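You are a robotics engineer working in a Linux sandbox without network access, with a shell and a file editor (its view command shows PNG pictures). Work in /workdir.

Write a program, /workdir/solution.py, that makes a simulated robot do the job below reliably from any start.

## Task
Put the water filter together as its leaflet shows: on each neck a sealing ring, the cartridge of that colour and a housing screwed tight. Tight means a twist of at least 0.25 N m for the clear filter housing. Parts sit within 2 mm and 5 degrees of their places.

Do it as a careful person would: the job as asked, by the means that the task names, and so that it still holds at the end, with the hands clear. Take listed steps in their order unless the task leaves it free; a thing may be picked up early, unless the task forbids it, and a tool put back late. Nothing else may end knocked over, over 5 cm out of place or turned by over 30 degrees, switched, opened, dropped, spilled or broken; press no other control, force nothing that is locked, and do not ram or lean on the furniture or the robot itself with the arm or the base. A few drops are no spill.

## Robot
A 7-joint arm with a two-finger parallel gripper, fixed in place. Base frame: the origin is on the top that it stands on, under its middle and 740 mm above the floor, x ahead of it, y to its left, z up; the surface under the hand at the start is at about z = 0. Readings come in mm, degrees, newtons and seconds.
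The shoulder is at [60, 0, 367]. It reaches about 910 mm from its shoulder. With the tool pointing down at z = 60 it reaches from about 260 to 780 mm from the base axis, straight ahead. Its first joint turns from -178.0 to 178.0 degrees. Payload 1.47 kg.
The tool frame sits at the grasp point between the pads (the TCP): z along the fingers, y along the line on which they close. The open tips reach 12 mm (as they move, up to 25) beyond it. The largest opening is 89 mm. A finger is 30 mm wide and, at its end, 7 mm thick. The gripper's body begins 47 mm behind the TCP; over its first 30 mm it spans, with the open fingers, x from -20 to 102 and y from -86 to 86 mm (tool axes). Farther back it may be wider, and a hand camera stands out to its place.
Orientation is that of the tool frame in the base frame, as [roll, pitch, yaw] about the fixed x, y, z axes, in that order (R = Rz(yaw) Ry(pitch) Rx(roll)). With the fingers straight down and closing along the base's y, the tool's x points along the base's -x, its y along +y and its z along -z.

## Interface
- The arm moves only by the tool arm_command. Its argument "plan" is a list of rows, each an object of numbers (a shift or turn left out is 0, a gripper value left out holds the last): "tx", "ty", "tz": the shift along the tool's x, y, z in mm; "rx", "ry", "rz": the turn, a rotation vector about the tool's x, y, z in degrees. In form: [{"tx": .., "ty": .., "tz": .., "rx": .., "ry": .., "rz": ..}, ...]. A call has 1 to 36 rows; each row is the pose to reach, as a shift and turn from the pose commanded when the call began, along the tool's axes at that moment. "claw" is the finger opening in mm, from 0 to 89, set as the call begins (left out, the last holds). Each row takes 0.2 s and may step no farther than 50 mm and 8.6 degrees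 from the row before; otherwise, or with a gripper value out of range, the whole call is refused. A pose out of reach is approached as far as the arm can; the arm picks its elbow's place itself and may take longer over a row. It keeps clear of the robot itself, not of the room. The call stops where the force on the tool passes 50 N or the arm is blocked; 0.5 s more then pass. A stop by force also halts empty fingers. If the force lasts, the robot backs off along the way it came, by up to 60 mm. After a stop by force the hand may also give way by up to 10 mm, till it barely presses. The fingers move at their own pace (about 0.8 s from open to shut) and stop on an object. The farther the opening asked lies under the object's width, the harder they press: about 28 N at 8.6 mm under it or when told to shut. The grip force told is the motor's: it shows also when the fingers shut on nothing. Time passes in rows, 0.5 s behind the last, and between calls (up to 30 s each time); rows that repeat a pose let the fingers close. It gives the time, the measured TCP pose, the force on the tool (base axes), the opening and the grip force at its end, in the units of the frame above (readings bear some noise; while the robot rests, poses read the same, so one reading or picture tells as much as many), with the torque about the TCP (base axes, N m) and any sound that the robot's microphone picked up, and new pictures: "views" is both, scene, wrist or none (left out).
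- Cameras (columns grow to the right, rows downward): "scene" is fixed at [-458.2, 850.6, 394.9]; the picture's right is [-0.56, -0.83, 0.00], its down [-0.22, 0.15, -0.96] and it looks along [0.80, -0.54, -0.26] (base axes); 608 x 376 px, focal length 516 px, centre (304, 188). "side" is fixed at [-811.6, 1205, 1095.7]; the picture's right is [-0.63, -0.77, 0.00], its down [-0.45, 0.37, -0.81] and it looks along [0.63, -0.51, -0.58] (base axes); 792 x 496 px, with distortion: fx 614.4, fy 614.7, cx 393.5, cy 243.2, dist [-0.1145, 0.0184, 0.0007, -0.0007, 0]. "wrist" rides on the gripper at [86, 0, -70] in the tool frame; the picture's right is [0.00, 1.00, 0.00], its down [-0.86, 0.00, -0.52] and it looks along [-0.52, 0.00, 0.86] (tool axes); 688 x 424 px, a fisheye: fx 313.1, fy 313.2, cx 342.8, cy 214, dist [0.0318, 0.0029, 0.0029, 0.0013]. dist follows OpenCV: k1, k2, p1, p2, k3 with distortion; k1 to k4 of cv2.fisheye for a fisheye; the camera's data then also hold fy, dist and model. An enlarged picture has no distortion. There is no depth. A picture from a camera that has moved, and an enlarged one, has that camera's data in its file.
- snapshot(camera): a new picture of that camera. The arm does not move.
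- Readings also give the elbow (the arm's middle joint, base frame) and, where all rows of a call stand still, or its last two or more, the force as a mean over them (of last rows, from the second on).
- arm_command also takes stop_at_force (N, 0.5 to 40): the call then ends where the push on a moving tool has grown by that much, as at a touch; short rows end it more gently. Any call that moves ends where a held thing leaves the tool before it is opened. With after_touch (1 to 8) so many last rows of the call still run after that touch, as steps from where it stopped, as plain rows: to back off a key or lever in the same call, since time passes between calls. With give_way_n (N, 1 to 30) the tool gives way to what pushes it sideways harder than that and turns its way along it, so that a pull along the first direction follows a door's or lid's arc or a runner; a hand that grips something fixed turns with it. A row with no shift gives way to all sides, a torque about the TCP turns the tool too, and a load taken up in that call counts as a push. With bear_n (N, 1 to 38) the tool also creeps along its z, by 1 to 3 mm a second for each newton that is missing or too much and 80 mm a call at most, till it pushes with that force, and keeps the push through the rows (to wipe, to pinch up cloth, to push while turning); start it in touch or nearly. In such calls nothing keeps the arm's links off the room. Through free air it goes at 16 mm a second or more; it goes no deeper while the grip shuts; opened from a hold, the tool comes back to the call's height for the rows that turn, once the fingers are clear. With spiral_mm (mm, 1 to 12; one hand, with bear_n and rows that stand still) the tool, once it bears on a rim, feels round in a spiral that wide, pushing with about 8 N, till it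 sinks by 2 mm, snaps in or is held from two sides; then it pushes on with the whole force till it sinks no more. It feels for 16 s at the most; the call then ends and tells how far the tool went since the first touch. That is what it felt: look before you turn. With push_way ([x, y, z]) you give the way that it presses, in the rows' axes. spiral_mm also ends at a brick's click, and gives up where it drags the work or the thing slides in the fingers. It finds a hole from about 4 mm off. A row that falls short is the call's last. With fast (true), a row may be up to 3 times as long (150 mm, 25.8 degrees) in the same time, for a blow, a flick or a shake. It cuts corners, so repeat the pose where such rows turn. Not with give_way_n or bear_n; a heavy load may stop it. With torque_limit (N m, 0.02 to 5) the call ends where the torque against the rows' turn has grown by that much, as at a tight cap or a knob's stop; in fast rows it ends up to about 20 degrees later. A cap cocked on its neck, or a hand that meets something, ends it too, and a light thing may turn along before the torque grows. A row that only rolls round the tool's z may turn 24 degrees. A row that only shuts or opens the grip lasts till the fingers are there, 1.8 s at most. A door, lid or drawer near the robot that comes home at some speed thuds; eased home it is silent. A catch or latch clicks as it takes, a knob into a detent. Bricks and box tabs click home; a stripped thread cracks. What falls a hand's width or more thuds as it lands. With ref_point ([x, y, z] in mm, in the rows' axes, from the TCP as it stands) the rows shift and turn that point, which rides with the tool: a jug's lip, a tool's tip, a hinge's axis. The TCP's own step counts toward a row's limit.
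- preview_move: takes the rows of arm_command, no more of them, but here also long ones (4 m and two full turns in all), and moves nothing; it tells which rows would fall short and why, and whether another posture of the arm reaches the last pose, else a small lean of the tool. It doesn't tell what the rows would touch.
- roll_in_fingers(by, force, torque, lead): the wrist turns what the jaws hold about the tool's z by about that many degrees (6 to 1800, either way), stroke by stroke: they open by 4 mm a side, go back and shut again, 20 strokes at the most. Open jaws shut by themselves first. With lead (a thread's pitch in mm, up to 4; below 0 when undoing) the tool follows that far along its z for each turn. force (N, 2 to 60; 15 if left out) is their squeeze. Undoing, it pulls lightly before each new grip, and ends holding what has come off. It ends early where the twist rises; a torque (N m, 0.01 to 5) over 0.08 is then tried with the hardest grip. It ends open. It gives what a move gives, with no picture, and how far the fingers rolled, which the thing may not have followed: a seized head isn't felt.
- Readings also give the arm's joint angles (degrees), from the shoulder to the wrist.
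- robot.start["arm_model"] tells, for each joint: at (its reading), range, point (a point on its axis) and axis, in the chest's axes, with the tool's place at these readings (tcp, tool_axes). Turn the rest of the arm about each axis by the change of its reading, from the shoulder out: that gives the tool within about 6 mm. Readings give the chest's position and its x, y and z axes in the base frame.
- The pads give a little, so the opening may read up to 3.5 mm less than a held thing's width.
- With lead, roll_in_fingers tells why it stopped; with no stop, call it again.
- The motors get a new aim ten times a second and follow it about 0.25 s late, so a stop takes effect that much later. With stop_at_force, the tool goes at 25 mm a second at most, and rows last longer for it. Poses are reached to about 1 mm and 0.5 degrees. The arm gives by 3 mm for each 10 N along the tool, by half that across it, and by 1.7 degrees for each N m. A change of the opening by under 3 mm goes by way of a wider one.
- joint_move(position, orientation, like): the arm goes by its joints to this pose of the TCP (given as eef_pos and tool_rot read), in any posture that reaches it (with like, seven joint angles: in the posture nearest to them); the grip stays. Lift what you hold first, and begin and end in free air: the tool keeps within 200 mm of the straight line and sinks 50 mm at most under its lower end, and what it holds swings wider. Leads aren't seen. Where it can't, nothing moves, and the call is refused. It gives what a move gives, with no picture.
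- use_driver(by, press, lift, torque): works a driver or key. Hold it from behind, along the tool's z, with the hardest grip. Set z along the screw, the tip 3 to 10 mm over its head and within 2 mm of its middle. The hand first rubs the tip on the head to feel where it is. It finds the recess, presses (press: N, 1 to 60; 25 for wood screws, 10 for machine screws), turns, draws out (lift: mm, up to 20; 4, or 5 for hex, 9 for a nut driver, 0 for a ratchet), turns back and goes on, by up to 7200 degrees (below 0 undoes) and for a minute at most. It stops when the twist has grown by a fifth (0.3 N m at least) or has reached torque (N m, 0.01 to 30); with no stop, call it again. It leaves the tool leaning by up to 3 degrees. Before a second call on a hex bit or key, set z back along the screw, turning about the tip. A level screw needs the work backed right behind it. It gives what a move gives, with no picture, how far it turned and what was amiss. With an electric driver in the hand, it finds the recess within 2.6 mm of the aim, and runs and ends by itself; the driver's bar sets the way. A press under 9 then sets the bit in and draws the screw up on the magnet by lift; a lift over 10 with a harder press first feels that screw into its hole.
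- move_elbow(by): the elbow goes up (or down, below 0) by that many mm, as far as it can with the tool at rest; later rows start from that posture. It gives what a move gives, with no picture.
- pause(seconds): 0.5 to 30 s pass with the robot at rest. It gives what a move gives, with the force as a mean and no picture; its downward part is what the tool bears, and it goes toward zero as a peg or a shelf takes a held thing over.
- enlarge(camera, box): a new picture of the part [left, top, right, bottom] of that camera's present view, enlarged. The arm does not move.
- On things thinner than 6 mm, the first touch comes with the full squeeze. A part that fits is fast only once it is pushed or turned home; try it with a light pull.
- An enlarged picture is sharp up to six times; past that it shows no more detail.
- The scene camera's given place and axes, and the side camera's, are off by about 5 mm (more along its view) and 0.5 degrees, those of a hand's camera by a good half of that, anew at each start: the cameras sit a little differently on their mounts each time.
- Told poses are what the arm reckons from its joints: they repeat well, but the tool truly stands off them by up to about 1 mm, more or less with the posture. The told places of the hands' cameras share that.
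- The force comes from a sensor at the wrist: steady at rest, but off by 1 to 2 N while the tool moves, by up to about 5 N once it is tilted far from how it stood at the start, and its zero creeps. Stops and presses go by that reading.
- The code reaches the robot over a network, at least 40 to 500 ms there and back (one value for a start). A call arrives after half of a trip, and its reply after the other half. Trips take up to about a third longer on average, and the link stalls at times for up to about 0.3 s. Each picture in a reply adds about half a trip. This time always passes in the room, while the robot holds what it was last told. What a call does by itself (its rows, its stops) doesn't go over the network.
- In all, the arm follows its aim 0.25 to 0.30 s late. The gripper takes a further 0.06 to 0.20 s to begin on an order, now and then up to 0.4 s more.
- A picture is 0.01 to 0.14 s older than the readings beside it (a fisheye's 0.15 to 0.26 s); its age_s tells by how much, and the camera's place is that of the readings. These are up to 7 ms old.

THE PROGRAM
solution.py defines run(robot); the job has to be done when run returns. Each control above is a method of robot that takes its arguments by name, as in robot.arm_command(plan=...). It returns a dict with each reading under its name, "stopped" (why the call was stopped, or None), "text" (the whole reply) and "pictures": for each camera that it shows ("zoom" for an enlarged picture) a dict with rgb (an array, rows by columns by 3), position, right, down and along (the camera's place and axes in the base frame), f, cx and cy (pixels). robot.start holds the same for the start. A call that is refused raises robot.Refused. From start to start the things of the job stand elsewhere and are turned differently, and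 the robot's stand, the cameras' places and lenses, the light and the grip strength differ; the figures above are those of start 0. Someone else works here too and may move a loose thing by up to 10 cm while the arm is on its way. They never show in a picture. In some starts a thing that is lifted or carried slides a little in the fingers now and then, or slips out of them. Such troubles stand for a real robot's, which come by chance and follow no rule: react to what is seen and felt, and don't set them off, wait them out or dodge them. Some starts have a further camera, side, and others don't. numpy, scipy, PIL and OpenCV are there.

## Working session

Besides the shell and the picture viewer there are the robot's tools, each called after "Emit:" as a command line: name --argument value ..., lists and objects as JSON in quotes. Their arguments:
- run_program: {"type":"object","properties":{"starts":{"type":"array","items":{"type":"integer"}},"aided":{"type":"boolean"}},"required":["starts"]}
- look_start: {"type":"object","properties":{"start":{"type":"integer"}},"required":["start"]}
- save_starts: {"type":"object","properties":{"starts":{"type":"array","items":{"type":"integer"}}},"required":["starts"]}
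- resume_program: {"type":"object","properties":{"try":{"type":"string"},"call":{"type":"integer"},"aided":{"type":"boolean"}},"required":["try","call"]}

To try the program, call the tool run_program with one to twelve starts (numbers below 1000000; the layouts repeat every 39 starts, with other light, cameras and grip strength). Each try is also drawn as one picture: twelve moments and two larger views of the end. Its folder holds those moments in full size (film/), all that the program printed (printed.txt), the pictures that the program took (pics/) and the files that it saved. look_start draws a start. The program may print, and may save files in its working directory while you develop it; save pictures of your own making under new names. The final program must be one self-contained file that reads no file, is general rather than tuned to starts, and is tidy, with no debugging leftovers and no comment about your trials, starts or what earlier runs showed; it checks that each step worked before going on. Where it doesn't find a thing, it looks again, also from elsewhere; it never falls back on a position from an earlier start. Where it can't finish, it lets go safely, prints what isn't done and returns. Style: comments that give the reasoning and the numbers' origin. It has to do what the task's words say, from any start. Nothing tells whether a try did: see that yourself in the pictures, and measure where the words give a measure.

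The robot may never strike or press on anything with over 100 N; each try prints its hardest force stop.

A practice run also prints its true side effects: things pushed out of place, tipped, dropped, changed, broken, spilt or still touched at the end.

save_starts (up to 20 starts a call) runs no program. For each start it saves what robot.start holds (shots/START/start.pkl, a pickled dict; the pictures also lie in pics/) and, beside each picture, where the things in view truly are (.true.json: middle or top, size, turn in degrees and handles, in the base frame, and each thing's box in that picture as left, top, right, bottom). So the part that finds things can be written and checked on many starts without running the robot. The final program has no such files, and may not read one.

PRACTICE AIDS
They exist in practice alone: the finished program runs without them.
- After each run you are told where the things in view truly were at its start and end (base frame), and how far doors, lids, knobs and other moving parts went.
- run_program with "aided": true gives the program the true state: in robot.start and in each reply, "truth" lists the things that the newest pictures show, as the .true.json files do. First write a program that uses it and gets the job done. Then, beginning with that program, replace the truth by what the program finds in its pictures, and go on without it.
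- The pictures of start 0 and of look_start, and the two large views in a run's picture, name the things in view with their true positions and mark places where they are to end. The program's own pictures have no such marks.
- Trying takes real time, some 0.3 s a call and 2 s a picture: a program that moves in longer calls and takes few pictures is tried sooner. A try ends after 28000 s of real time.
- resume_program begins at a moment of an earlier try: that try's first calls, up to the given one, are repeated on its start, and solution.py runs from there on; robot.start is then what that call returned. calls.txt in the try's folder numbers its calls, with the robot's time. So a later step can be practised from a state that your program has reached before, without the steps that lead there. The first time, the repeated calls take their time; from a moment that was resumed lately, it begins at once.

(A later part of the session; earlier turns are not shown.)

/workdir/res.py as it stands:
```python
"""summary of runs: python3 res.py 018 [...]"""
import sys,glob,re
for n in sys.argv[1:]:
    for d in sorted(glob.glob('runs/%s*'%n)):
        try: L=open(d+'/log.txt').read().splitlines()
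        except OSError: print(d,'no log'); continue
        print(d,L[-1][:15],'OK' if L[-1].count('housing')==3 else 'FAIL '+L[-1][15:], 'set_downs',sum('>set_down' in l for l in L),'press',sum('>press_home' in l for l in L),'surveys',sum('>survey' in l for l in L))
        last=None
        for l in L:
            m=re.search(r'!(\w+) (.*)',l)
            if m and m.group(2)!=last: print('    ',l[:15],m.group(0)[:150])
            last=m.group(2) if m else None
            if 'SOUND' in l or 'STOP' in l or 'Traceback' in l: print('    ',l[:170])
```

```bash
cd /workdir; python3 res.py 030 | cut -c1-200 | head -30; cat p1.txt | cut -c1-250; grep -c REFUSED runs/030_start52/log.txt; grep -n -E ">fit |>survey" runs/030_start52/log.txt | head -16 | cut -c1-60
```

```text
runs/030_start52 1832  3027 4292 FAIL  end ((ring, white, housing), (ring, black, housing), (ring, orange)) set_downs 32 press 3 surveys 10
      201   298  378 !fit Trouble('the ring does not sit home')
      478   886 1359   STOP stopped in row 5: the held thing left the tool; the commanded pose is now the measured one
      478   893 1359 !travel Trouble('the housing slipped out of the fingers')
      765  1472 2099 !fit Trouble("the housing won't stand upright")
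      884  1638 2316 !fit Trouble("the housing won't stand upright")
     1041  1864 2655 !fit Trouble("the housing won't stand upright")
     1198  2095 2991 !fit Trouble("the housing won't stand upright")
     1355  2330 3308 !fit Trouble("the housing won't stand upright")
     1516  2566 3648 !fit Trouble("the housing won't stand upright")
     1673  2793 3974 !fit Trouble("the housing won't stand upright")
     1830  3023 4289 !fit Trouble("the housing won't stand upright")
1 0 t589 calls 243 pics 55 sets 2 blind 0 detours 15 hops 53/23 ref 24/2 lev 29 jump 18 short 0 cpu 56 
2 0 t579 calls 267 pics 47 sets 0 blind 0 detours 24 hops 91/28 ref 10/0 lev 30 jump 12 short 0 cpu 69 
6 0 t594 calls 259 pics 51 sets 1 blind 0 detours 20 hops 77/29 ref 14/0 lev 28 jump 12 short 0 cpu 57 
7 0 t591 calls 264 pics 51 sets 1 blind 0 detours 22 hops 82/30 ref 2/0 lev 30 jump 12 short 0 cpu 74 
16 0 t625 calls 294 pics 51 sets 1 blind 0 detours 28 hops 102/38 ref 17/1 lev 29 jump 12 short 0 cpu 85 
24 0 t549 calls 231 pics 51 sets 1 blind 0 detours 18 hops 50/22 ref 15/1 lev 30 jump 12 short 0 cpu 60 
25 0 t567 calls 237 pics 51 sets 1 blind 0 detours 18 hops 52/20 ref 29/2 lev 27 jump 12 short 0 cpu 66 
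26 0 t680 calls 300 pics 59 sets 3 blind 0 detours 23 hops 90/35 ref 43/2 lev 19 jump 14 short 0 cpu 88 
32 0 t586 calls 261 pics 51 sets 1 blind 0 detours 22 hops 78/30 ref 28/0 lev 32 jump 12 short 0 cpu 75 
21 0 t467 calls 206 pics 46 sets 0 blind 0 detours 16 hops 51/15 ref 31/0 lev 29 jump 12 short 0 cpu 159  FAIL[housing 1: there is no way to the neck (array([ 326., -472.,   51.]), array([ 0.,  0., 57.]), 542)]
27 0 t561 calls 235 pics 51 sets 1 blind 0 detours 18 hops 51/23 ref 51/1 lev 22 jump 13 short 0 cpu 72 
29 0 t588 calls 257 pics 55 sets 2 blind 0 detours 20 hops 65/26 ref 32/0 lev 22 jump 15 short 0 cpu 94 
30 0 t575 calls 250 pics 51 sets 1 blind 0 detours 20 hops 67/28 ref 38/0 lev 22 jump 15 short 0 cpu 73 
15 0 t601 calls 253 pics 55 sets 2 blind 0 detours 19 hops 58/19 ref 45/0 lev 33 jump 12 short 0 cpu 55 
18 0 t611 calls 269 pics 55 sets 2 blind 0 detours 22 hops 71/26 ref 34/1 lev 24 jump 19 short 0 cpu 52 
36 0 t575 calls 261 pics 51 sets 1 blind 0 detours 22 hops 79/33 ref 7/0 lev 24 jump 27 short 0 cpu 49 
3 0 t477 calls 165 pics 47 sets 0 blind 0 detours 4 hops 12/3 ref 2/0 lev 33 jump 11 short 0 cpu 15 
   J7! [145. -39. -84. 159. 118. -46.  70.]
   J7! [145. -40. -84. 159. 118. -46.  70.]
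   J7! [145. -40. -84. 159. 118. -46.  70.]
   J7! [145. -40. -84. 159. 118. -46.  70.]
4 0 t625 calls 229 pics 59 sets 3 blind 0 detours 9 hops 27/10 ref 8/0 lev 17 jump 25 short 0 cpu 45 
8 0 t476 calls 171 pics 47 sets 0 blind 0 detours 5 hops 15/7 ref 14/1 lev 32 jump 12 short 0 cpu 18 
9 0 t540 calls 186 pics 55 sets 2 blind 0 detours 4 hops 11/0 ref 0/0 lev 29 jump 12 short 0 cpu 24 
10 0 t469 calls 160 pics 47 sets 0 blind 0 detours 3 hops 8/4 ref 0/0 lev 32 jump 12 short 0 cpu 15 
11 0 t535 calls 193 pics 51 sets 1 blind 0 detours 6 hops 21/5 ref 23/1 lev 30 jump 11 short 0 cpu 130 
14 0 t395 calls 150 pics 45 sets 0 blind 0 detours 5 hops 13/3 ref 8/0 lev 31 jump 12 short 0 cpu 17  FAIL[housing 2: there is no way to grip the housing (array([ 627., -522.,   26.]), array([  2., -57.,   0.]), 771)]
17 0 t395 calls 140 pics 45 sets 0 blind 0 detours 3 hops 7/0 ref 0/0 lev 31 jump 11 short 0 cpu 12  FAIL[housing 1: there is no way to grip the housing (array([544., -41.,  25.]), array([-15., -55.,   0.]), 486)]
19 0 t488 calls 172 pics 47 sets 0 blind 0 detours 5 hops 16/4 ref 13/0 lev 31 jump 11 short 0 cpu 15 
20 0 t448 calls 148 pics 45 sets 0 blind 0 detours 2 hops 5/3 ref 0/0 lev 26 jump 11 short 0 cpu 23  FAIL[white 0: there is no way to grip the white cartridge (array([  66., -474.,   16.]), array([  5., -57.,   0.]), 474)]
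22 0 t510 calls 179 pics 51 sets 1 blind 0 detours 5 hops 10/3 ref 19/0 lev 36 jump 11 short 0 cpu 17 
23 0 t548 calls 199 pics 55 sets 2 blind 0 detours 7 hops 21/8 ref 1/0 lev 29 jump 12 short 0 cpu 21 
28 0 t508 calls 176 pics 51 sets 1 blind 0 detours 4 hops 10/3 ref 2/0 lev 29 jump 11 short 0 cpu 22 
31 0 t596 calls 211 pics 63 sets 4 blind 0 detours 4 hops 12/5 ref 15/0 lev 30 jump 11 short 0 cpu 23 
33 0 t513 calls 190 pics 51 sets 1 blind 0 detours 8 hops 19/7 ref 13/0 lev 30 jump 18 short 0 cpu 20 
34 0 t501 calls 178 pics 51 sets 1 blind 0 detours 5 hops 13/6 ref 5/0 lev 29 jump 11 short 0 cpu 17 
35 0 t519 calls 183 pics 51 sets 1 blind 0 detours 5 hops 14/4 ref 12/0 lev 30 jump 12 short 0 cpu 17 
37 0 t476 calls 167 pics 47 sets 0 blind 0 detours 5 hops 12/4 ref 8/0 lev 31 jump 11 short 0 cpu 13 
38 0 t511 calls 185 pics 51 sets 1 blind 0 detours 6 hops 15/7 ref 13/0 lev 6 jump 12 short 0 cpu 64 
97
1:   0     0    0 >survey ()
54:  53    66   65 >fit (ring, 0)
97:  91   125  134 >fit (ring, 1)
159: 146   217  253 >fit (ring, 2)
221: 202   301  380 >survey ()
247: 227   327  429 >fit (ring, 2)
263: 240   358  468 >fit (white, 0)
327: 275   427  600 >fit (black, 1)
390: 311   488  704 >fit (orange, 2)
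448: 345   548  800 >fit (housing, 0)
578: 479   894 1361 >survey ()
645: 562  1012 1504 >fit (housing, 0)
669: 585  1064 1571 >fit (housing, 1)
763: 678  1345 1977 >fit (housing, 2)
880: 766  1475 2100 >survey ()
906: 797  1507 2140 >fit (housing, 2)
```

```bash
cd /workdir && L=runs/030_start52/log.txt; sed -n 763,880p $L | grep -v -E "joint_move|pic |find_|bore" | cut -c1-200 | head -64
```

```text
 678  1345 1977 >fit (housing, 2)
 678  1345 1977  >examine (housing@[ 609.3 -135.2   20.4]/[ 40. -40.  -8.])
 684  1353 1983   travel  -> P[ 604.  -130.1  145.1]/y-43.8/l0 | P[ 604.3 -129.9  145.6]/y-44.1/l0 w70.7 F [ 1.6 -0.1  0.2] J [-13.  31.  -0. 106.   0.  43.  30.] None
 687  1357 1987   travel  -> P[ 603.  -139.   145.1]/y31.2/l0 | P[ 602.7 -139.1  145.4]/y30.9/l0 w70.7 F [1.6 0.2 0.6] J [-26.  32.  13. 106. -10.  43. -39.] None
 688  1357 1989   measure_part (housing@[ 609.7 -133.8   24.7]/[ 41. -40.  -1.], 0.88)
 688  1357 1989  >take (housing@[ 609.7 -133.8   24.7]/[ 41. -40.  -1.])
 689  1359 1990   claw (62.00) -> None | P[ 602.6 -139.1  145.4]/y30.9/l0 w61.9 F [1.6 0.  0.3] J [-26.  32.  13. 106. -10.  43. -39.] None
 689  1359 1990   travel  -> None | P[ 602.6 -139.1  145.4]/y30.9/l0 w61.9 F [1.6 0.  0.3] J [-26.  32.  13. 106. -10.  43. -39.] None
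 689  1359 1990  take  -> False
 689  1359 1990  >take (housing@[ 609.7 -133.8   24.7]/[ 41. -40.  -1.])
 691  1364 1994   travel  -> P[ 623.7 -147.2   83.4]/y136.2/l1 | P[ 623.5 -146.9   83.1]/y136.2/l1 w61.9 F [1.8 0.1 0.7] J [ -39.   46.   28.   98.  -29.   44. -133.] None
 692  1364 1995   fit_part  -> (housing@[ 609.4 -132.9   24.6]/[ 41. -40.  -1.], 0.82)
 694  1369 1998   feel (P[ 622.8 -145.7   33.3]/y136.2/l1) -> False | P[ 622.4 -145.3   33.1]/y136.2/l1 w61.9 F [ 1.6 -0.2  0.7] J [ -37.   52.   25.   96.  -31.   39. -132.] None
 695  1371 2000   claw (0.00) -> None | P[ 622.4 -145.4   33.3]/y136.2/l1 w47.3 F [ 1.4 -0.4  0.7] J [ -37.   52.   25.   96.  -31.   39. -132.] None
 695  1371 2000  take  -> True
 695  1371 2000  >set_down ()
 697  1375 2004   travel  -> P[ 580.9 -160.1   54.6]/y45.0/l0 | P[ 580.8 -160.3   54.7]/y45.1/l0 w47.3 F [ 1.8 -0.1 -0.5] J [-25.  40.   8. 109. -10.  31. -55.] None
 698  1375 2006   fit_part  -> (housing@[ 592.6 -148.3   46.3]/[-41. -40.  -1.], 0.85)
 698  1375 2006   held housing@[17.8  0.   9. ]/[-57.   0.   0.] => housing@[16.8 -0.1  8.3]/[-57.  -0.   1.]
 700  1378 2009   feel (P[ 581.8 -159.3   31.2]/y45.1/l1) -> True | P[ 582.4 -159.    35. ]/y45.1/l1 w47.3 F [ 1.8 -0.1  0.3] J [-24.  44.   7. 108. -11.  30. -54.] stopped in row 7: the force on the 
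 700  1378 2009   >release ()
 701  1380 2010    claw (62.00) -> None | P[ 582.2 -159.1   35.2]/y45.2/l1 w61.5 F [ 1.6 -0.1  0.6] J [-24.  44.   7. 108. -11.  30. -54.] None
 702  1382 2011   release  -> housing@[ 594.1 -147.1   26.3]/[-41. -40.   0.]
 702  1382 2011  set_down  -> housing@[ 594.1 -147.1   26.3]/[-41. -40.   0.]
 702  1382 2011  >examine (housing@[ 594.1 -147.1   26.3]/[-41. -40.   0.])
 704  1384 2013   travel  -> P[ 587.7 -150.7  151.1]/y29.6/l0 | P[ 587.7 -150.9  151.4]/y29.6/l0 w61.5 F [ 1.7 -0.3  0.5] J [-23.  29.   8. 109.  -6.  42. -42.] None
 707  1388 2016   travel  -> P[ 590.5 -140.7  151.1]/y-60.4/l0 | P[ 590.8 -140.7  151.1]/y-60.4/l0 w61.5 F [ 1.6 -0.2  0.2] J [ -6.  29.  -9. 109.   7.  43.  41.] None
 708  1388 2018   measure_part (housing@[ 592.5 -148.1   25.3]/[-40. -40.  -2.], 0.92)
 708  1388 2018  >take (housing@[ 592.5 -148.1   25.3]/[-40. -40.  -2.])
 708  1388 2018   travel  -> None | P[ 590.8 -140.7  151.1]/y-60.4/l0 w61.5 F [ 1.6 -0.2  0.2] J [ -6.  29.  -9. 109.   7.  43.  41.] None
 708  1388 2018  take  -> False
 708  1388 2018  >take (housing@[ 592.5 -148.1   25.3]/[-40. -40.  -2.])
 710  1394 2023   travel  -> P[ 577.7 -162.9   83.5]/y45.0/l2 | P[ 577.4 -162.4   83.9]/y45.0/l2 w61.5 F [ 1.9 -0.2  0.5] J [-27.  36.   9. 112.  -6.  32. -59.] None
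 711  1394 2024   fit_part  -> (housing@[ 592.7 -148.    25.4]/[-40. -41.  -3.], 0.96)
 713  1399 2027   feel (P[ 579.5 -161.2   33.6]/y45.0/l2) -> False | P[ 580.1 -161.    33.7]/y45.0/l2 w61.5 F [ 1.7 -0.2  0.3] J [-26.  43.   8. 110.  -8.  26. -58.] None
 714  1401 2028   claw (0.00) -> None | P[ 579.9 -161.3   33.5]/y45.0/l3 w47.3 F [ 1.3 -0.2  0.7] J [-26.  43.   8. 110.  -7.  26. -59.] None
 714  1401 2028  take  -> True
 714  1401 2028  >set_down ()
 716  1403 2030   travel  -> P[ 566.6 -174.5   54.4]/y45.0/l0 | P[ 566.5 -174.6   53.9]/y44.9/l0 w47.3 F [ 1.8 -0.1 -0.1] J [-26.  39.   7. 112.  -8.  29. -58.] None
 717  1403 2031   fit_part  -> (housing@[ 579.4 -161.5   45.1]/[-41. -40.   0.], 0.86)
 717  1403 2031   held housing@[18.1  0.   8.9]/[-57.   0.  -0.] => housing@[18.4 -0.2  8.8]/[-57.   0.  -0.]
 719  1406 2034   feel (P[ 566.5 -174.8   31.8]/y44.9/l0) -> True | P[ 566.1 -174.5   35.4]/y44.9/l1 w47.3 F [ 1.7 -0.1 -0.3] J [-26.  42.   6. 111.  -8.  27. -58.] stopped in row 7: the force on the 
 719  1406 2034   >release ()
 720  1407 2035    claw (62.00) -> None | P[ 566.2 -174.5   35.5]/y44.9/l1 w61.5 F [1.8 0.1 0.5] J [-26.  42.   6. 111.  -8.  27. -58.] None
 721  1409 2036   release  -> housing@[ 579.1 -161.3   26.7]/[-41. -40.  -0.]
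 721  1409 2036  set_down  -> housing@[ 579.1 -161.3   26.7]/[-41. -40.  -0.]
 721  1409 2036  >examine (housing@[ 579.1 -161.3   26.7]/[-41. -40.  -0.])
 723  1411 2038   travel  -> P[ 572.6 -164.7  151.4]/y27.7/l0 | P[ 572.9 -165.   151.7]/y27.7/l0 w61.5 F [2.  0.  0.5] J [-24.  27.   6. 112.  -4.  41. -43.] None
 726  1416 2042   travel  -> P[ 575.6 -154.8  151.4]/y-62.3/l0 | P[ 575.6 -154.8  151. ]/y-62.2/l0 w61.5 F [1.7 0.1 0.5] J [ -7.  27. -10. 112.   7.  41.  40.] None
 727  1416 2043   measure_part (housing@[ 577.9 -162.6   25.5]/[-41. -40.  -3.], 0.91)
 727  1416 2043  >take (housing@[ 577.9 -162.6   25.5]/[-41. -40.  -3.])
 727  1416 2043   travel  -> None | P[ 575.6 -154.8  151. ]/y-62.2/l0 w61.5 F [1.7 0.1 0.5] J [ -7.  27. -10. 112.   7.  41.  40.] None
 727  1416 2043  take  -> False
 727  1416 2043  >take (housing@[ 577.9 -162.6   25.5]/[-41. -40.  -3.])
 729  1422 2048   travel  -> P[ 562.9 -177.4   83.6]/y44.6/l3 | P[ 562.7 -177.3   83.2]/y44.5/l3 w61.5 F [1.7 0.1 0.3] J [-28.  34.   8. 114.  -4.  31. -62.] None
 730  1422 2050   fit_part  -> (housing@[ 578.3 -162.5   25.6]/[-41. -40.  -3.], 0.95)
 732  1427 2053   feel (P[ 565.  -175.6   33.7]/y44.6/l3) -> False | P[ 565.4 -175.9   34. ]/y44.5/l2 w61.5 F [1.5 0.2 0.6] J [-27.  42.   7. 112.  -6.  25. -61.] None
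 733  1428 2054   claw (0.00) -> None | P[ 565.2 -175.4   33.8]/y44.5/l2 w47.3 F [1.8 0.  0.7] J [-27.  42.   7. 112.  -6.  25. -61.] None
 733  1428 2054  take  -> True
 733  1428 2054  >set_down ()
 735  1430 2056   travel  -> P[ 566.6 -174.4   54.5]/y45.0/l0 | P[ 567.  -174.5   54.1]/y45.1/l0 w47.3 F [ 1.6 -0.2  0. ] J [-24.  39.   5. 111.  -7.  30. -59.] None
 736  1430 2058   fit_part  -> (housing@[ 579.7 -161.3   44.7]/[-40. -41.   1.], 0.88)
 736  1430 2058   held housing@[18.1  0.   8.9]/[-57.   0.   0.] => housing@[18.4 -0.3  9.3]/[-57.   0.  -0.]
 738  1434 2062   feel (P[ 566.6 -175.    31.6]/y45.1/l0) -> True | P[ 566.1 -174.9   35.7]/y45.1/l0 w47.3 F [ 1.9 -0.1 -0.3] J [-24.  42.   5. 111.  -7.  27. -59.] stopped in row 7: the force on the 
```

```bash
cd /workdir && L=runs/030_start52/log.txt; sed -n 159,262p $L | grep -v -E "joint_move|pic |find_|bore|314\.6" | cut -c1-200 | head -60
```

```text
 146   217  253 >fit (ring, 2)
 146   217  253  >examine (ring@[ 427.  -101.9   21.6]/[-0. -1. 57.])
 152   226  262   travel  -> P[ 419.9 -103.7  146.3]/y14.5/l0 | P[ 420.1 -103.8  146.6]/y14.8/l0 w44.5 F [0.2 0.1 0.3] J [-10.   3.  -6. 149.   1.  28. -32.] None
 155   230  266   travel  -> P[423.4 -95.5 146.3]/y-60.5/l0 | P[423.9 -95.4 146.6]/y-60.4/l0 w44.5 F [ 0.3 -0.3  0.4] J [ -7.   3.  -8. 148.   1.  29.  45.] None
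 156   230  268   measure_part (ring@[ 425.9 -102.1   21.8]/[ 0. -0. 57.], 1.00)
 156   230  268  >take (ring@[ 425.9 -102.1   21.8]/[ 0. -0. 57.])
 157   232  269   claw (24.00) -> None | P[424.  -95.4 146.7]/y-60.3/l0 w23.5 F [ 0.3 -0.3  0.3] J [ -7.   3.  -8. 148.   1.  29.  45.] None
 159   234  271   travel  -> P[440.9 -87.   94.8]/y-45.0/l0 | P[441.3 -86.8  95.5]/y-44.9/l0 w23.5 F [ 0.6 -0.2  0.6] J [-12.  15.  -0. 145.   0.  20.  32.] None
 160   234  273   fit_part  -> (ring@[ 426.  -102.2   21.9]/[ 0. -0. 57.], 1.00)
 162   239  278   feel (P[441.  -87.2  43.8]/y-45.0/l0) -> True | P[440.9 -86.7  45.1]/y-44.9/l0 w23.5 F [ 0.5 -0.2  0.9] J [-12.  25.  -0. 144.   1.  12.  31.] stopped in row 14: the force on the too
 164   241  284   claw (0.00) -> None | P[440.7 -86.6  45.1]/y-44.9/l0 w11.2 F [0.5 0.  0.5] J [-12.  24.  -0. 144.   1.  12.  31.] None
 164   241  284  take  -> True
 164   241  284  >place (2)
 170   254  307   travel  -> P[ 119.9 -214.3  101. ]/y-165.3/l0 | P[ 119.4 -214.5  101.3]/y-165.2/l0 w11.2 F [0.5 0.1 0.6] J [-16. -28. -80. 173. -68.  30. 135.] None
 170   254  307   >align (2, 76.00)
 171   254  309    fit_part  -> (ring@[ 112.7 -194.3   78.3]/[ 0. -0. 57.], 0.98)
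 171   254  309    held ring@[ 0.  21.3 23. ]/[  0.   0. -57.] => ring@[ 1.3 21.3 22.9]/[ -0.  -1. -57.]
 171   254  309    fit_base  -> (P[ 175.3 -134.3   -0. ]/y-135.3/l0, 0.74)
 173   257  315   feel (P[ 121.4 -214.2   77.1]/y-165.3/l1) -> True | P[ 121.8 -215.2   81. ]/y-165.2/l0 w11.2 F [-0.5  0.3  3.4] J [  2. -17. -98. 171. -70.  18. 139.] stopped in row 8: the force on 
 175   260  320   feel (P[ 121.4 -214.2   77.1]/y-165.3/l1) -> True | P[ 121.3 -213.3   81.2]/y-165.2/l1 w11.2 F [ 0.1 -0.5  1.2] J [  1. -14. -97. 172. -68.  15. 137.] stopped in row 4: the force on 
 177   262  326   feel (P[ 121.4 -214.2   77.1]/y-165.3/l1) -> True | P[ 122.1 -214.2   81.4]/y-165.1/l0 w11.2 F [0.5 0.2 2.3] J [  2. -12. -96. 172. -63.  13. 134.] stopped in row 4: the force on the
 177   262  326   >release ()
 178   263  327    claw (24.00) -> None | P[ 122.  -214.1   81.3]/y-165.1/l0 w24.5 F [ 0.4 -0.3  0.6] J [  2. -12. -96. 172. -63.  13. 134.] None
 179   265  329   release  -> ring@[ 115.4 -194.    58.4]/[ 0. -0. 57.]
 179   265  329  place  -> ring@[ 115.4 -194.    58.4]/[ 0. -0. 57.]
 179   265  329  >sits_home (ring@[ 115.4 -194.    58.4]/[ 0. -0. 57.], 2)
 180   265  331   fit_part  -> (ring@[ 114.8 -194.1   42.7]/[-3.  0. 57.], 0.33)
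 180   265  331  sits_home  -> False
 180   265  331  >examine (ring@[ 115.4 -194.    58.4]/[ 0. -0. 57.])
 184   270  336   travel  -> P[ 121.7 -190.2  183.1]/y-149.1/l0 | P[ 121.6 -189.5  183.3]/y-148.8/l0 w24.5 F [ 0.5 -0.3  0.3] J [-25. -73. -60. 175. -59.  76. 119.] None
 187   275  342   travel  -> P[ 109.  -190.5  183.1]/y-29.1/l0 | P[ 109.3 -189.9  182.4]/y-29.0/l0 w24.5 F [ 0.6 -0.3  0.3] J [-20. -92. -68. 174. -69.  95.   3.] None
 188   275  345   measure_part (ring@[ 115.2 -193.9   50.4]/[12. -6. 56.], 0.93)
 188   275  345  >press_home (ring@[ 115.2 -193.9   50.4]/[12. -6. 56.], 2)
 189   277  346   claw (45.00) -> None | P[ 109.2 -189.8  182.4]/y-29.0/l0 w45.6 F [ 0.8 -0.4  0.3] J [-20. -92. -68. 174. -69.  95.   3.] None
 197   291  362   travel  -> P[ 114.9 -194.1  117.9]/y-56.0/l0 | P[ 114.1 -193.8  118.3]/y-56.1/l0 w45.2 F [ 0.3 -0.4  0.4] J [  31.  -42.  -87.  163.  110.  -46. -117.] None
 198   294  367   feel (P[ 114.9 -194.1   67.9]/y-56.0/l0) -> True | P[ 114.1 -193.8   79.6]/y-56.1/l0 w45.2 F [ 0.5 -0.5  0.3] J [  42.  -38. -101.  165.   98.  -38. -105.] stopped in row 12: the for
 199   297  374   push_down (6.00) -> None | P[ 114.7 -194.4   77. ]/y-55.8/l1 w45.6 F [ 0.3 -0.1  3.5] J [  44.  -39. -103.  165.   98.  -38. -106.] None
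 200   298  376  >sits_home (ring@[ 115.2 -193.9   50.4]/[12. -6. 56.], 2)
 201   298  378   fit_part  -> (ring@[ 114.8 -193.7   44.9]/[-1.  2. 57.], 0.79)
 201   298  378  sits_home  -> False
 201   298  378 !fit Trouble('the ring does not sit home')
 201   298  378 >let_go ()
 202   301  380 >survey ()
 214   314  398  travel  -> P[ 111.1 -290.3  314.9]/y-80.0/l5 | P[ 111.1 -290.1  315.2]/y-79.9/l5 w88.7 F [ 0.5 -0.5  0.5] J [  19.  -50.  -63.  133.  131.  -76. -122.] None
 217   317  404  travel  -> P[350.1 -40.7 293.7]/y-8.0/l10 | P[350.6 -40.7 294.1]/y-8.0/l10 w88.7 F [ 0.3 -0.3  1. ] J [ 103.  -43.  -83.  122.  142.  -78. -134.] None
 227   327  429 >fit (ring, 2)
 227   327  429  >examine (ring@[ 115.9 -193.2   48.4]/[  7. -11.  56.])
 229   340  440   travel  -> P[ 109.5 -189.6  173.1]/y-28.9/l0 | P[ 108.5 -188.5  172. ]/y-29.1/l0 w88.7 F [0.4 0.  0.8] J [  26.  -70.  -74.  164.  111.  -75. -141.] None
 232   344  445   travel  -> P[ 119.5 -186.8  173.1]/y-118.9/l0 | P[ 119.5 -186.4  172.1]/y-118.9/l0 w88.7 F [ 0.4 -0.4  0.5] J [ 22. -49. -71. 162. 121. -57. -60.] None
 233   344  448   measure_part (ring@[ 114.9 -193.9   50.1]/[ 7. -7. 56.], 0.96)
 233   344  448  >press_home (ring@[ 114.9 -193.9   50.1]/[ 7. -7. 56.], 2)
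 234   346  449   claw (45.00) -> None | P[ 119.3 -186.3  172.6]/y-118.9/l0 w45.2 F [ 0.4 -0.1  0.4] J [ 22. -49. -71. 162. 121. -57. -60.] None
 236   350  453   travel  -> P[ 114.9 -194.1  117.9]/y-89.6/l0 | P[ 114.7 -193.7  117.6]/y-89.6/l0 w45.2 F [ 0.4 -0.3  0.7] J [ 31. -52. -88. 164. 105. -54. -79.] None
 237   354  458   feel (P[ 114.9 -194.1   67.9]/y-89.6/l0) -> False | P[ 114.8 -193.9   68. ]/y-89.6/l0 w45.2 F [ 0.4 -0.1  0.6] J [  42.  -49. -104.  166.   89.  -47.  -67.] None
 238   356  464   push_down (6.00) -> None | P[ 114.8 -194.2   67.5]/y-89.6/l0 w45.2 F [0.1 0.2 6.3] J [  42.  -49. -104.  166.   89.  -47.  -67.] None
 239   358  466  >sits_home (ring@[ 114.9 -193.9   50.1]/[ 7. -7. 56.], 2)
 240   358  468   fit_part  -> (ring@[ 114.9 -193.8   41.9]/[ 0. -0. 57.], 0.95)
 240   358  468  sits_home  -> True
```

```bash
cd /workdir && L=runs/030_start52/log.txt; sed -n 448,578p $L | grep -v -E "pic |find_|bore" | cut -c1-150 | awk '{ if ($0 ~ /REFUSED/) { n++; last=$0 } else { if (n) print "   REF x" n, substr(last, index(last,"[")); n=0; print } }' | sed -e 's/None None None//' | head -110
```

```text
 345   548  800 >fit (housing, 0)
 345   548  800  >examine (housing@[ 311.8 -197.5   60.2]/[-2.  0. 57.])
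 347   552  806   joint_move [ 216.7 -379.4  451.2] [ -0. -46. -35. 139. 110. -45.  17.] [25.  7.  9.] 
 348   554  807   joint_move [ 363.3 -365.2  589.4] [-13. -41. -23. 140.  73.  -6.  38.] [11. 12. 12.] 
 349   555  809   joint_move [ 446.5 -233.7  513.3] [-25. -36. -11. 140.  37.  32.  57.] [4. 9. 5.] 
 350   557  810   joint_move [ 314.2 -191.2  357.8] [-37. -31.  -0. 140.   0.  71.  76.] [11. 12.  0.] 
 352   561  813   travel  -> P[ 314.7 -190.7  184.9]/y-113.1/l0 | P[ 314.1 -190.7  184.4]/y-113.1/l0 w43.5 F [ 1.1 -0.5  0.6] J [-37. -14.   0. 158.  
 355   566  818   travel  -> P[ 304.5 -198.3  184.9]/y6.9/l0 | P[ 304.8 -198.8  185.2]/y7.0/l0 w43.5 F [ 0.7 -0.2  0.6] J [-21. -16. -19. 159.  -9.  3
 356   566  820   measure_part (housing@[ 311.4 -198.2   62.7]/[ 0.  0. 57.], 0.96)
 356   566  821  >take (housing@[ 311.4 -198.2   62.7]/[ 0.  0. 57.])
 357   568  822   claw (62.00) -> None | P[ 304.8 -198.8  185.1]/y6.9/l0 w61.5 F [ 0.5 -0.1  0.7] J [-21. -16. -19. 159.  -9.  36. -39.] None
 359   569  824   travel  -> P[ 311.5 -198.2  149.7]/y6.7/l0 | P[ 311.6 -198.3  149.4]/y6.9/l0 w61.5 F [ 0.7 -0.2  0.4] J [-19.  -7. -20. 159.  -6.  2
 360   569  826   fit_part  -> (housing@[ 311.2 -198.2   62.8]/[ 0. -0. 57.], 0.96)
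 362   574  831   feel (P[ 311.3 -198.2   99.7]/y6.7/l0) -> False | P[ 311.  -198.    99.5]/y6.4/l0 w61.5 F [0.7 0.  0.8] J [-18.   5. -19. 160.   5. 
 363   576  834   claw (0.00) -> None | P[ 311.1 -198.    99.7]/y6.4/l0 w49.0 F [0.6 0.2 1.1] J [-18.   5. -19. 160.   5.  16. -48.] None
 363   576  834  take  -> True
 363   576  834  >place (0)
 365   588  877   joint_move [ 462.6 -161.3  358.9] [ -1. -30. -26. 152.  28.  24.  -8.] [ 4. 14.  6.] 
 366   589  880   joint_move [ 481.5 -196.3  403.4] [ 17. -35. -34. 152.  66.  -5.  21.] [ 9. 23.  7.] 
   REF x12 [ 33. -38. -31. 146.  97. -15.  44.] [ 501. -109.  435.]
 369   597  895   joint_move [ 405.8 -257.5  398.9] [ 18. -32. -29. 148.  96. -34.  22.] [21. 15.  9.] 
 370   599  897   joint_move [ 280.5 -220.5  376. ] [ 21. -30. -25. 144. 125. -64.  24.] [24.  7.  1.] 
 371   600  900   joint_move [235.8 -74.2 302.3] [ 54. -46. -46. 148. 147. -71.  30.] [ 6. 13.  0.] 
 373   604  903   travel  -> P[236.  -74.2 221.9]/y179.8/l0 | P[235.1 -73.7 221.3]/y179.7/l0 w49.0 F [ 0.8 -0.3  0.2] J [ 56. -39. -56. 156. 140. -56.
 373   604  903   >align (0, 134.00)
 374   604  905    fit_part  -> (housing@[233.  -74.  184.3]/[ 0.  0. 57.], 0.97)
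 374   604  905    held housing@[ 0.2  0.  36.9]/[  0.   0. -57.] => housing@[ 2.1 -0.3 37. ]/[ -0.   0. -57.]
 374   604  905    fit_base  -> (P[ 174.7 -134.1   -0. ]/y-135.2/l0, 0.91)
 376   610  917   feel (P[237.2 -74.1 132. ]/y179.7/l0) -> True | P[237.3 -73.9 137.9]/y179.7/l1 w49.0 F [ 1.  -0.4  0.8] J [ 71. -25. -78. 160. 134. 
 376   610  917   >release ()
 377   611  918    claw (62.00) -> None | P[237.2 -74.  137.8]/y179.7/l1 w61.9 F [ 1.  -0.2  0.6] J [ 71. -25. -78. 160. 134. -34.  35.] None
 378   613  920   release  -> housing@[235.3 -73.9 100.9]/[-0. -0. 57.]
 378   613  920  place  -> housing@[235.3 -73.9 100.9]/[-0. -0. 57.]
 378   613  920  >screw_tight (housing@[235.3 -73.9 100.9]/[-0. -0. 57.], 0)
 380   619  928   travel  -> P[235.1 -74.3 187. ]/y-105.3/l0 | P[235.4 -74.1 187. ]/y-105.4/l0 w61.9 F [ 1.3 -0.2  0.2] J [ 71. -54. -68. 162. 123. -6
 381   623  932   feel (P[235.1 -74.3 137. ]/y-105.3/l0) -> False | P[235.2 -74.  136.6]/y-105.1/l0 w61.9 F [ 1.  -0.2  1. ] J [ 77. -48. -80. 165. 11
 382   623  951   roll_in_fingers [235.5 -72.9 136.2] [ 68. -11. -81. 157. 155. -27.  54.] [ 3. 15.  0.] 120.00 2 None
 384   634  954   claw (62.00) -> None | P[235.6 -73.  186.4]/y134.8/l0 w61.5 F [ 0.8 -0.5  0.4] J [ 48. -23. -56. 156. 150. -41.  62.] None
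 386   642  969   joint_move [234.6 -74.1 346. ] [ 70. -60. -44. 144. 143. -88.  16.] [ 0. 12.  1.] 
 388   646  972   travel  -> P[235.1 -74.3 187. ]/y-150.3/l0 | P[235.7 -74.9 187.8]/y-150.3/l0 w61.5 F [0.6 0.  0.4] J [ 70. -52. -67. 162. 124. -60. 
 389   650  975   feel (P[235.1 -74.3 137. ]/y-150.3/l0) -> False | P[235.7 -74.9 137.2]/y-150.3/l0 w61.5 F [0.7 0.1 0.4] J [ 76. -45. -79. 165. 114. 
 390   650  994   roll_in_fingers [236.5 -72.9 136.9] [ 66.  -7. -82. 156. 164. -26.  88.] [ 0. 16.  0.] 120.00 2 None
 392   661  998   claw (62.00) -> None | P[236.6 -73.4 187.3]/y89.8/l0 w61.9 F [1.  0.3 0.5] J [ 41. -19. -52. 155. 155. -39. 100.] None
 394   668 1009   joint_move [226.3 -72.6 355.2] [ 51. -48. -39. 142. 152. -80.  66.] [ 4. 13.  0.] 
 395   669 1010   joint_move [234.6 -74.1 346.4] [ 70. -61. -44. 144. 143. -88.  31.] [ 5. 15.  0.] 
 397   673 1012   travel  -> P[235.1 -74.3 187. ]/y-165.3/l0 | P[235.2 -75.1 187.5]/y-165.3/l0 w61.9 F [ 0.8 -0.6  0.6] J [ 69. -51. -67. 162. 124. -6
 398   677 1015   feel (P[235.1 -74.3 137. ]/y-165.3/l0) -> False | P[235.3 -74.9 137.6]/y-165.4/l0 w61.9 F [ 0.8 -0.1  0.5] J [ 76. -45. -79. 165. 11
 399   677 1035   roll_in_fingers [236.  -72.2 137.8] [ 62.  -6. -79. 156. 166. -26. 102.] [ 2. 12.  0.] 120.00 2 None
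 401   688 1037   claw (62.00) -> None | P[236.6 -72.7 187.5]/y74.4/l1 w61.5 F [ 1.2 -0.3  0.7] J [ 41. -19. -51. 155. 156. -39. 116.] None
 403   694 1046   joint_move [225.8 -72.9 355.4] [ 52. -48. -39. 142. 152. -80.  74.] [ 7. 17. -1.] 
 404   695 1048   joint_move [235.1 -74.7 346.4] [ 70. -60. -44. 144. 143. -88.  31.] [ 5. 17.  0.] 
 406   700 1050   travel  -> P[235.1 -74.3 187. ]/y-165.3/l0 | P[234.4 -74.4 187.3]/y-165.3/l0 w61.5 F [1.2 0.  0.5] J [ 69. -51. -67. 162. 124. -60. 
 407   703 1053   feel (P[235.1 -74.3 137. ]/y-165.3/l0) -> False | P[235.1 -74.4 137.2]/y-165.4/l0 w61.5 F [1.  0.  0.6] J [ 76. -44. -79. 165. 115. 
 408   703 1073   roll_in_fingers [235.6 -71.4 137.6] [ 62.  -6. -78. 156. 166. -26. 102.] [ 5. 16.  0.] 120.00 2 None
 410   714 1076   claw (62.00) -> None | P[236.1 -71.6 187.5]/y74.7/l0 w61.5 F [ 0.7 -0.3  0.4] J [ 41. -19. -51. 155. 156. -39. 116.] None
 412   720 1087   joint_move [225.6 -72.1 355. ] [ 51. -48. -39. 142. 152. -80.  73.] [ 4. 15.  0.] 
 413   722 1088   joint_move [235.5 -74.2 346.7] [ 70. -60. -44. 144. 142. -88.  31.] [ 3. 16.  0.] 
 415   726 1090   travel  -> P[235.1 -74.3 187. ]/y-165.3/l0 | P[234.3 -74.5 187.3]/y-165.2/l0 w61.5 F [ 0.6 -0.3  0.7] J [ 69. -51. -67. 162. 124. -6
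 416   730 1094   feel (P[235.1 -74.3 137. ]/y-165.3/l0) -> False | P[234.4 -74.6 137.2]/y-165.2/l0 w61.5 F [ 0.7 -0.2  0.7] J [ 76. -45. -79. 165. 11
 417   730 1113   roll_in_fingers [235.2 -70.3 137. ] [ 63.  -6. -79. 156. 166. -26. 102.] [ 5. 15.  0.] 120.00 2 None
 419   740 1116   claw (62.00) -> None | P[235.2 -70.  187.3]/y75.0/l0 w62.6 F [ 1.  -0.3  0.5] J [ 41. -19. -51. 156. 156. -39. 116.] None
 421   747 1126   joint_move [224.9 -75.7 374.6] [ 52. -48. -38. 139. 152. -83.  73.] [ 7. 14.  0.] 
 422   748 1128   joint_move [235.  -74.1 347.3] [ 70. -60. -44. 144. 143. -88.  31.] [ 2. 12.  1.] 
 424   752 1130   travel  -> P[235.1 -74.3 187. ]/y-165.3/l0 | P[234.6 -75.1 186.6]/y-165.2/l0 w62.6 F [ 0.7 -0.5  0.7] J [ 69. -51. -67. 162. 124. -6
 425   756 1135   feel (P[235.1 -74.3 137. ]/y-165.3/l0) -> False | P[235.1 -74.8 137.1]/y-165.3/l0 w62.6 F [ 0.6 -0.3  0.5] J [ 76. -45. -79. 165. 11
 426   756 1154   roll_in_fingers [235.8 -71.2 137.5] [ 63.  -6. -79. 156. 165. -26. 103.] [ 8. 14.  0.] 120.00 2 None
 428   767 1156   claw (62.00) -> None | P[235.7 -70.7 186.9]/y74.6/l0 w62.6 F [ 0.5 -0.5  0.5] J [ 42. -19. -52. 156. 155. -39. 117.] None
 430   772 1166   joint_move [226.4 -72.3 355.6] [ 52. -48. -39. 142. 151. -80.  74.] [ 6. 13.  0.] 
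 431   774 1169   joint_move [234.9 -74.5 347. ] [ 70. -60. -44. 144. 143. -88.  31.] [ 5. 15.  1.] 
 433   778 1171   travel  -> P[235.1 -74.3 187. ]/y-165.3/l0 | P[235.2 -74.4 187.3]/y-165.7/l0 w62.6 F [ 0.7 -0.2  0.6] J [ 69. -51. -67. 162. 124. -6
 434   782 1173   feel (P[235.1 -74.3 137. ]/y-165.3/l0) -> False | P[235.1 -74.7 137. ]/y-165.7/l0 w62.6 F [ 1.2 -0.5  0.9] J [ 76. -44. -79. 165. 11
 435   782 1196   roll_in_fingers [235.7 -71.9 136.9] [ 59.  -6. -76. 156. 166. -25. 102.] [ 3. 16.  0.] 120.00 2 None
 437   792 1199   claw (62.00) -> None | P[235.6 -71.8 186.9]/y74.3/l1 w61.9 F [ 1.1 -0.7  0.9] J [ 40. -20. -50. 156. 156. -39. 116.] None
 439   800 1212   joint_move [224.5 -76.  375.1] [ 51. -48. -37. 139. 152. -83.  73.] [ 6. 16.  1.] 
 440   802 1214   joint_move [235.  -74.1 347. ] [ 70. -60. -44. 144. 143. -88.  31.] [ 2. 16.  0.] 
 442   806 1216   travel  -> P[235.1 -74.3 187. ]/y-165.3/l0 | P[235.8 -74.6 187.3]/y-165.4/l0 w61.9 F [ 1.1 -0.5  0.8] J [ 70. -51. -67. 162. 124. -6
 443   809 1219   feel (P[235.1 -74.3 137. ]/y-165.3/l0) -> False | P[235.5 -74.4 137. ]/y-165.4/l0 w61.9 F [ 0.8 -0.5  0.7] J [ 76. -45. -79. 165. 11
 444   809 1241   roll_in_fingers [235.  -70.4 137.9] [ 60.  -6. -76. 156. 167. -26. 101.] [6. 6. 1.] 120.00 2 None
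 446   820 1243   claw (62.00) -> None | P[234.7 -70.6 187.6]/y74.4/l0 w61.5 F [ 0.9 -0.1  0.6] J [ 40. -19. -51. 156. 156. -39. 116.] None
 448   826 1253   joint_move [223.8 -76.  375.1] [ 51. -48. -38. 139. 153. -83.  73.] [-1. 14.  1.] 
 449   828 1255   joint_move [234.9 -74.4 346.8] [ 70. -60. -44. 144. 143. -88.  31.] [ 6. 14.  1.] 
 451   832 1258   travel  -> P[235.1 -74.3 187. ]/y-165.3/l0 | P[234.7 -74.7 187.2]/y-165.3/l0 w61.9 F [ 1.  -0.4  0.8] J [ 69. -51. -67. 162. 124. -6
 452   836 1260   feel (P[235.1 -74.3 137. ]/y-165.3/l0) -> False | P[235.7 -75.1 137. ]/y-165.3/l1 w61.5 F [ 1.  -0.7  0.8] J [ 77. -44. -79. 165. 11
 453   836 1297   roll_in_fingers [233.6 -70.3 137.3] [ 67. -11. -79. 157. 156. -27. 114.] [ 6. 13.  1.] 81.00 3 the twist at the wrist rose to the to
 454   853 1299  >sits_home (housing@[235.3 -73.9 100.9]/[-0. -0. 57.], 0)
 455   853 1300   fit_part  -> (housing@[235.  -74.2  91.2]/[ 4. -4. 57.], 0.51)
 455   853 1300  sits_home  -> False
 455   853 1300  >examine (housing@[235.3 -73.9 100.9]/[-0. -0. 57.])
 457   857 1303   travel  -> P[228.5 -76.6 225.6]/y22.1/l0 | P[228.4 -76.7 225.7]/y22.3/l0 w70.7 F [ 0.6 -0.6  0.7] J [ 27. -24. -40. 153. 160. -47. 1
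 460   860 1309   joint_move [229.2 -74.9 385.4] [ 24. -34. -27. 134. 164. -77. 122.] [9. 9. 0.] 
 461   862 1310   joint_move [230.7 -73.2 385.5] [ 28. -35. -29. 134. 163. -78.  85.] [ 7. 13.  1.] 
 462   864 1312   joint_move [231.7 -72.1 385.3] [ 27. -35. -29. 134. 164. -77.  44.] [ 9. 13.  0.] 
 463   865 1313   joint_move [233.  -70.2 385.6] [ 29. -35. -30. 134. 163. -78.   6.] [11. 18.  1.] 
 464   867 1315   joint_move [234.7 -68.7 385.6] [ 31. -35. -30. 134. 163. -78. -33.] [ 9. 10.  0.] 
 465   868 1317   joint_move [236.  -66.1 385.5] [ 33. -35. -31. 134. 162. -78. -72.] [ 3. 15.  1.] 
 467   872 1318   travel  -> P[236.3 -66.6 225.6]/y-97.9/l0 | P[237.  -67.2 225.3]/y-98.2/l0 w70.7 F [ 1.  -0.5  0.5] J [ 35. -24. -42. 153. 158. -48.
 468   872 1320   measure_part (housing@[232.6 -69.9  94.6]/[ 0.  0. 57.], 0.91)
 468   872 1320  >take (housing@[232.6 -69.9  94.6]/[ 0.  0. 57.])
 469   874 1321   claw (62.00) -> None | P[237.1 -67.2 225.6]/y-98.2/l0 w61.9 F [ 0.8 -0.4  0.6] J [ 35. -24. -42. 153. 158. -48. -71.] None
 471   877 1326   joint_move [232.2 -69.5 221.3] [ 57. -40. -55. 157. 140. -56. -79.] [ 8. 13.  1.] 
 473   879 1327   travel  -> P[232.6 -69.9 181.6]/y-67.1/l0 | P[232.5 -70.2 181.9]/y-67.2/l0 w61.9 F [ 0.7 -0.6  0.4] J [ 60. -35. -63. 160. 136. -47.
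 474   879 1329   fit_part  -> (housing@[232.8 -69.8  94.6]/[-0. -0. 57.], 0.94)
 476   884 1333   feel (P[232.8 -69.7 131.6]/y-67.1/l0) -> False | P[233.2 -70.2 131.6]/y-67.2/l0 w61.9 F [ 0.8 -0.2  0.6] J [ 73. -25. -79. 162. 132.
 477   886 1336   claw (0.00) -> None | P[233.8 -69.6 131.5]/y-67.3/l0 w48.3 F [2.6 0.4 0.4] J [ 74. -24. -79. 162. 132. -33. -73.] None
 477   886 1336  take  -> True
 477   886 1336  >place (0)
 478   886 1359   STOP stopped in row 5: the held thing left the tool; the commanded pose is now the measured one
 478   893 1359   !travel Trouble('the housing slipped out of the fingers')
 478   893 1359  !place Trouble('the housing slipped out of the fingers')
 478   893 1359 !fit Trouble('the housing slipped out of the fingers')
```

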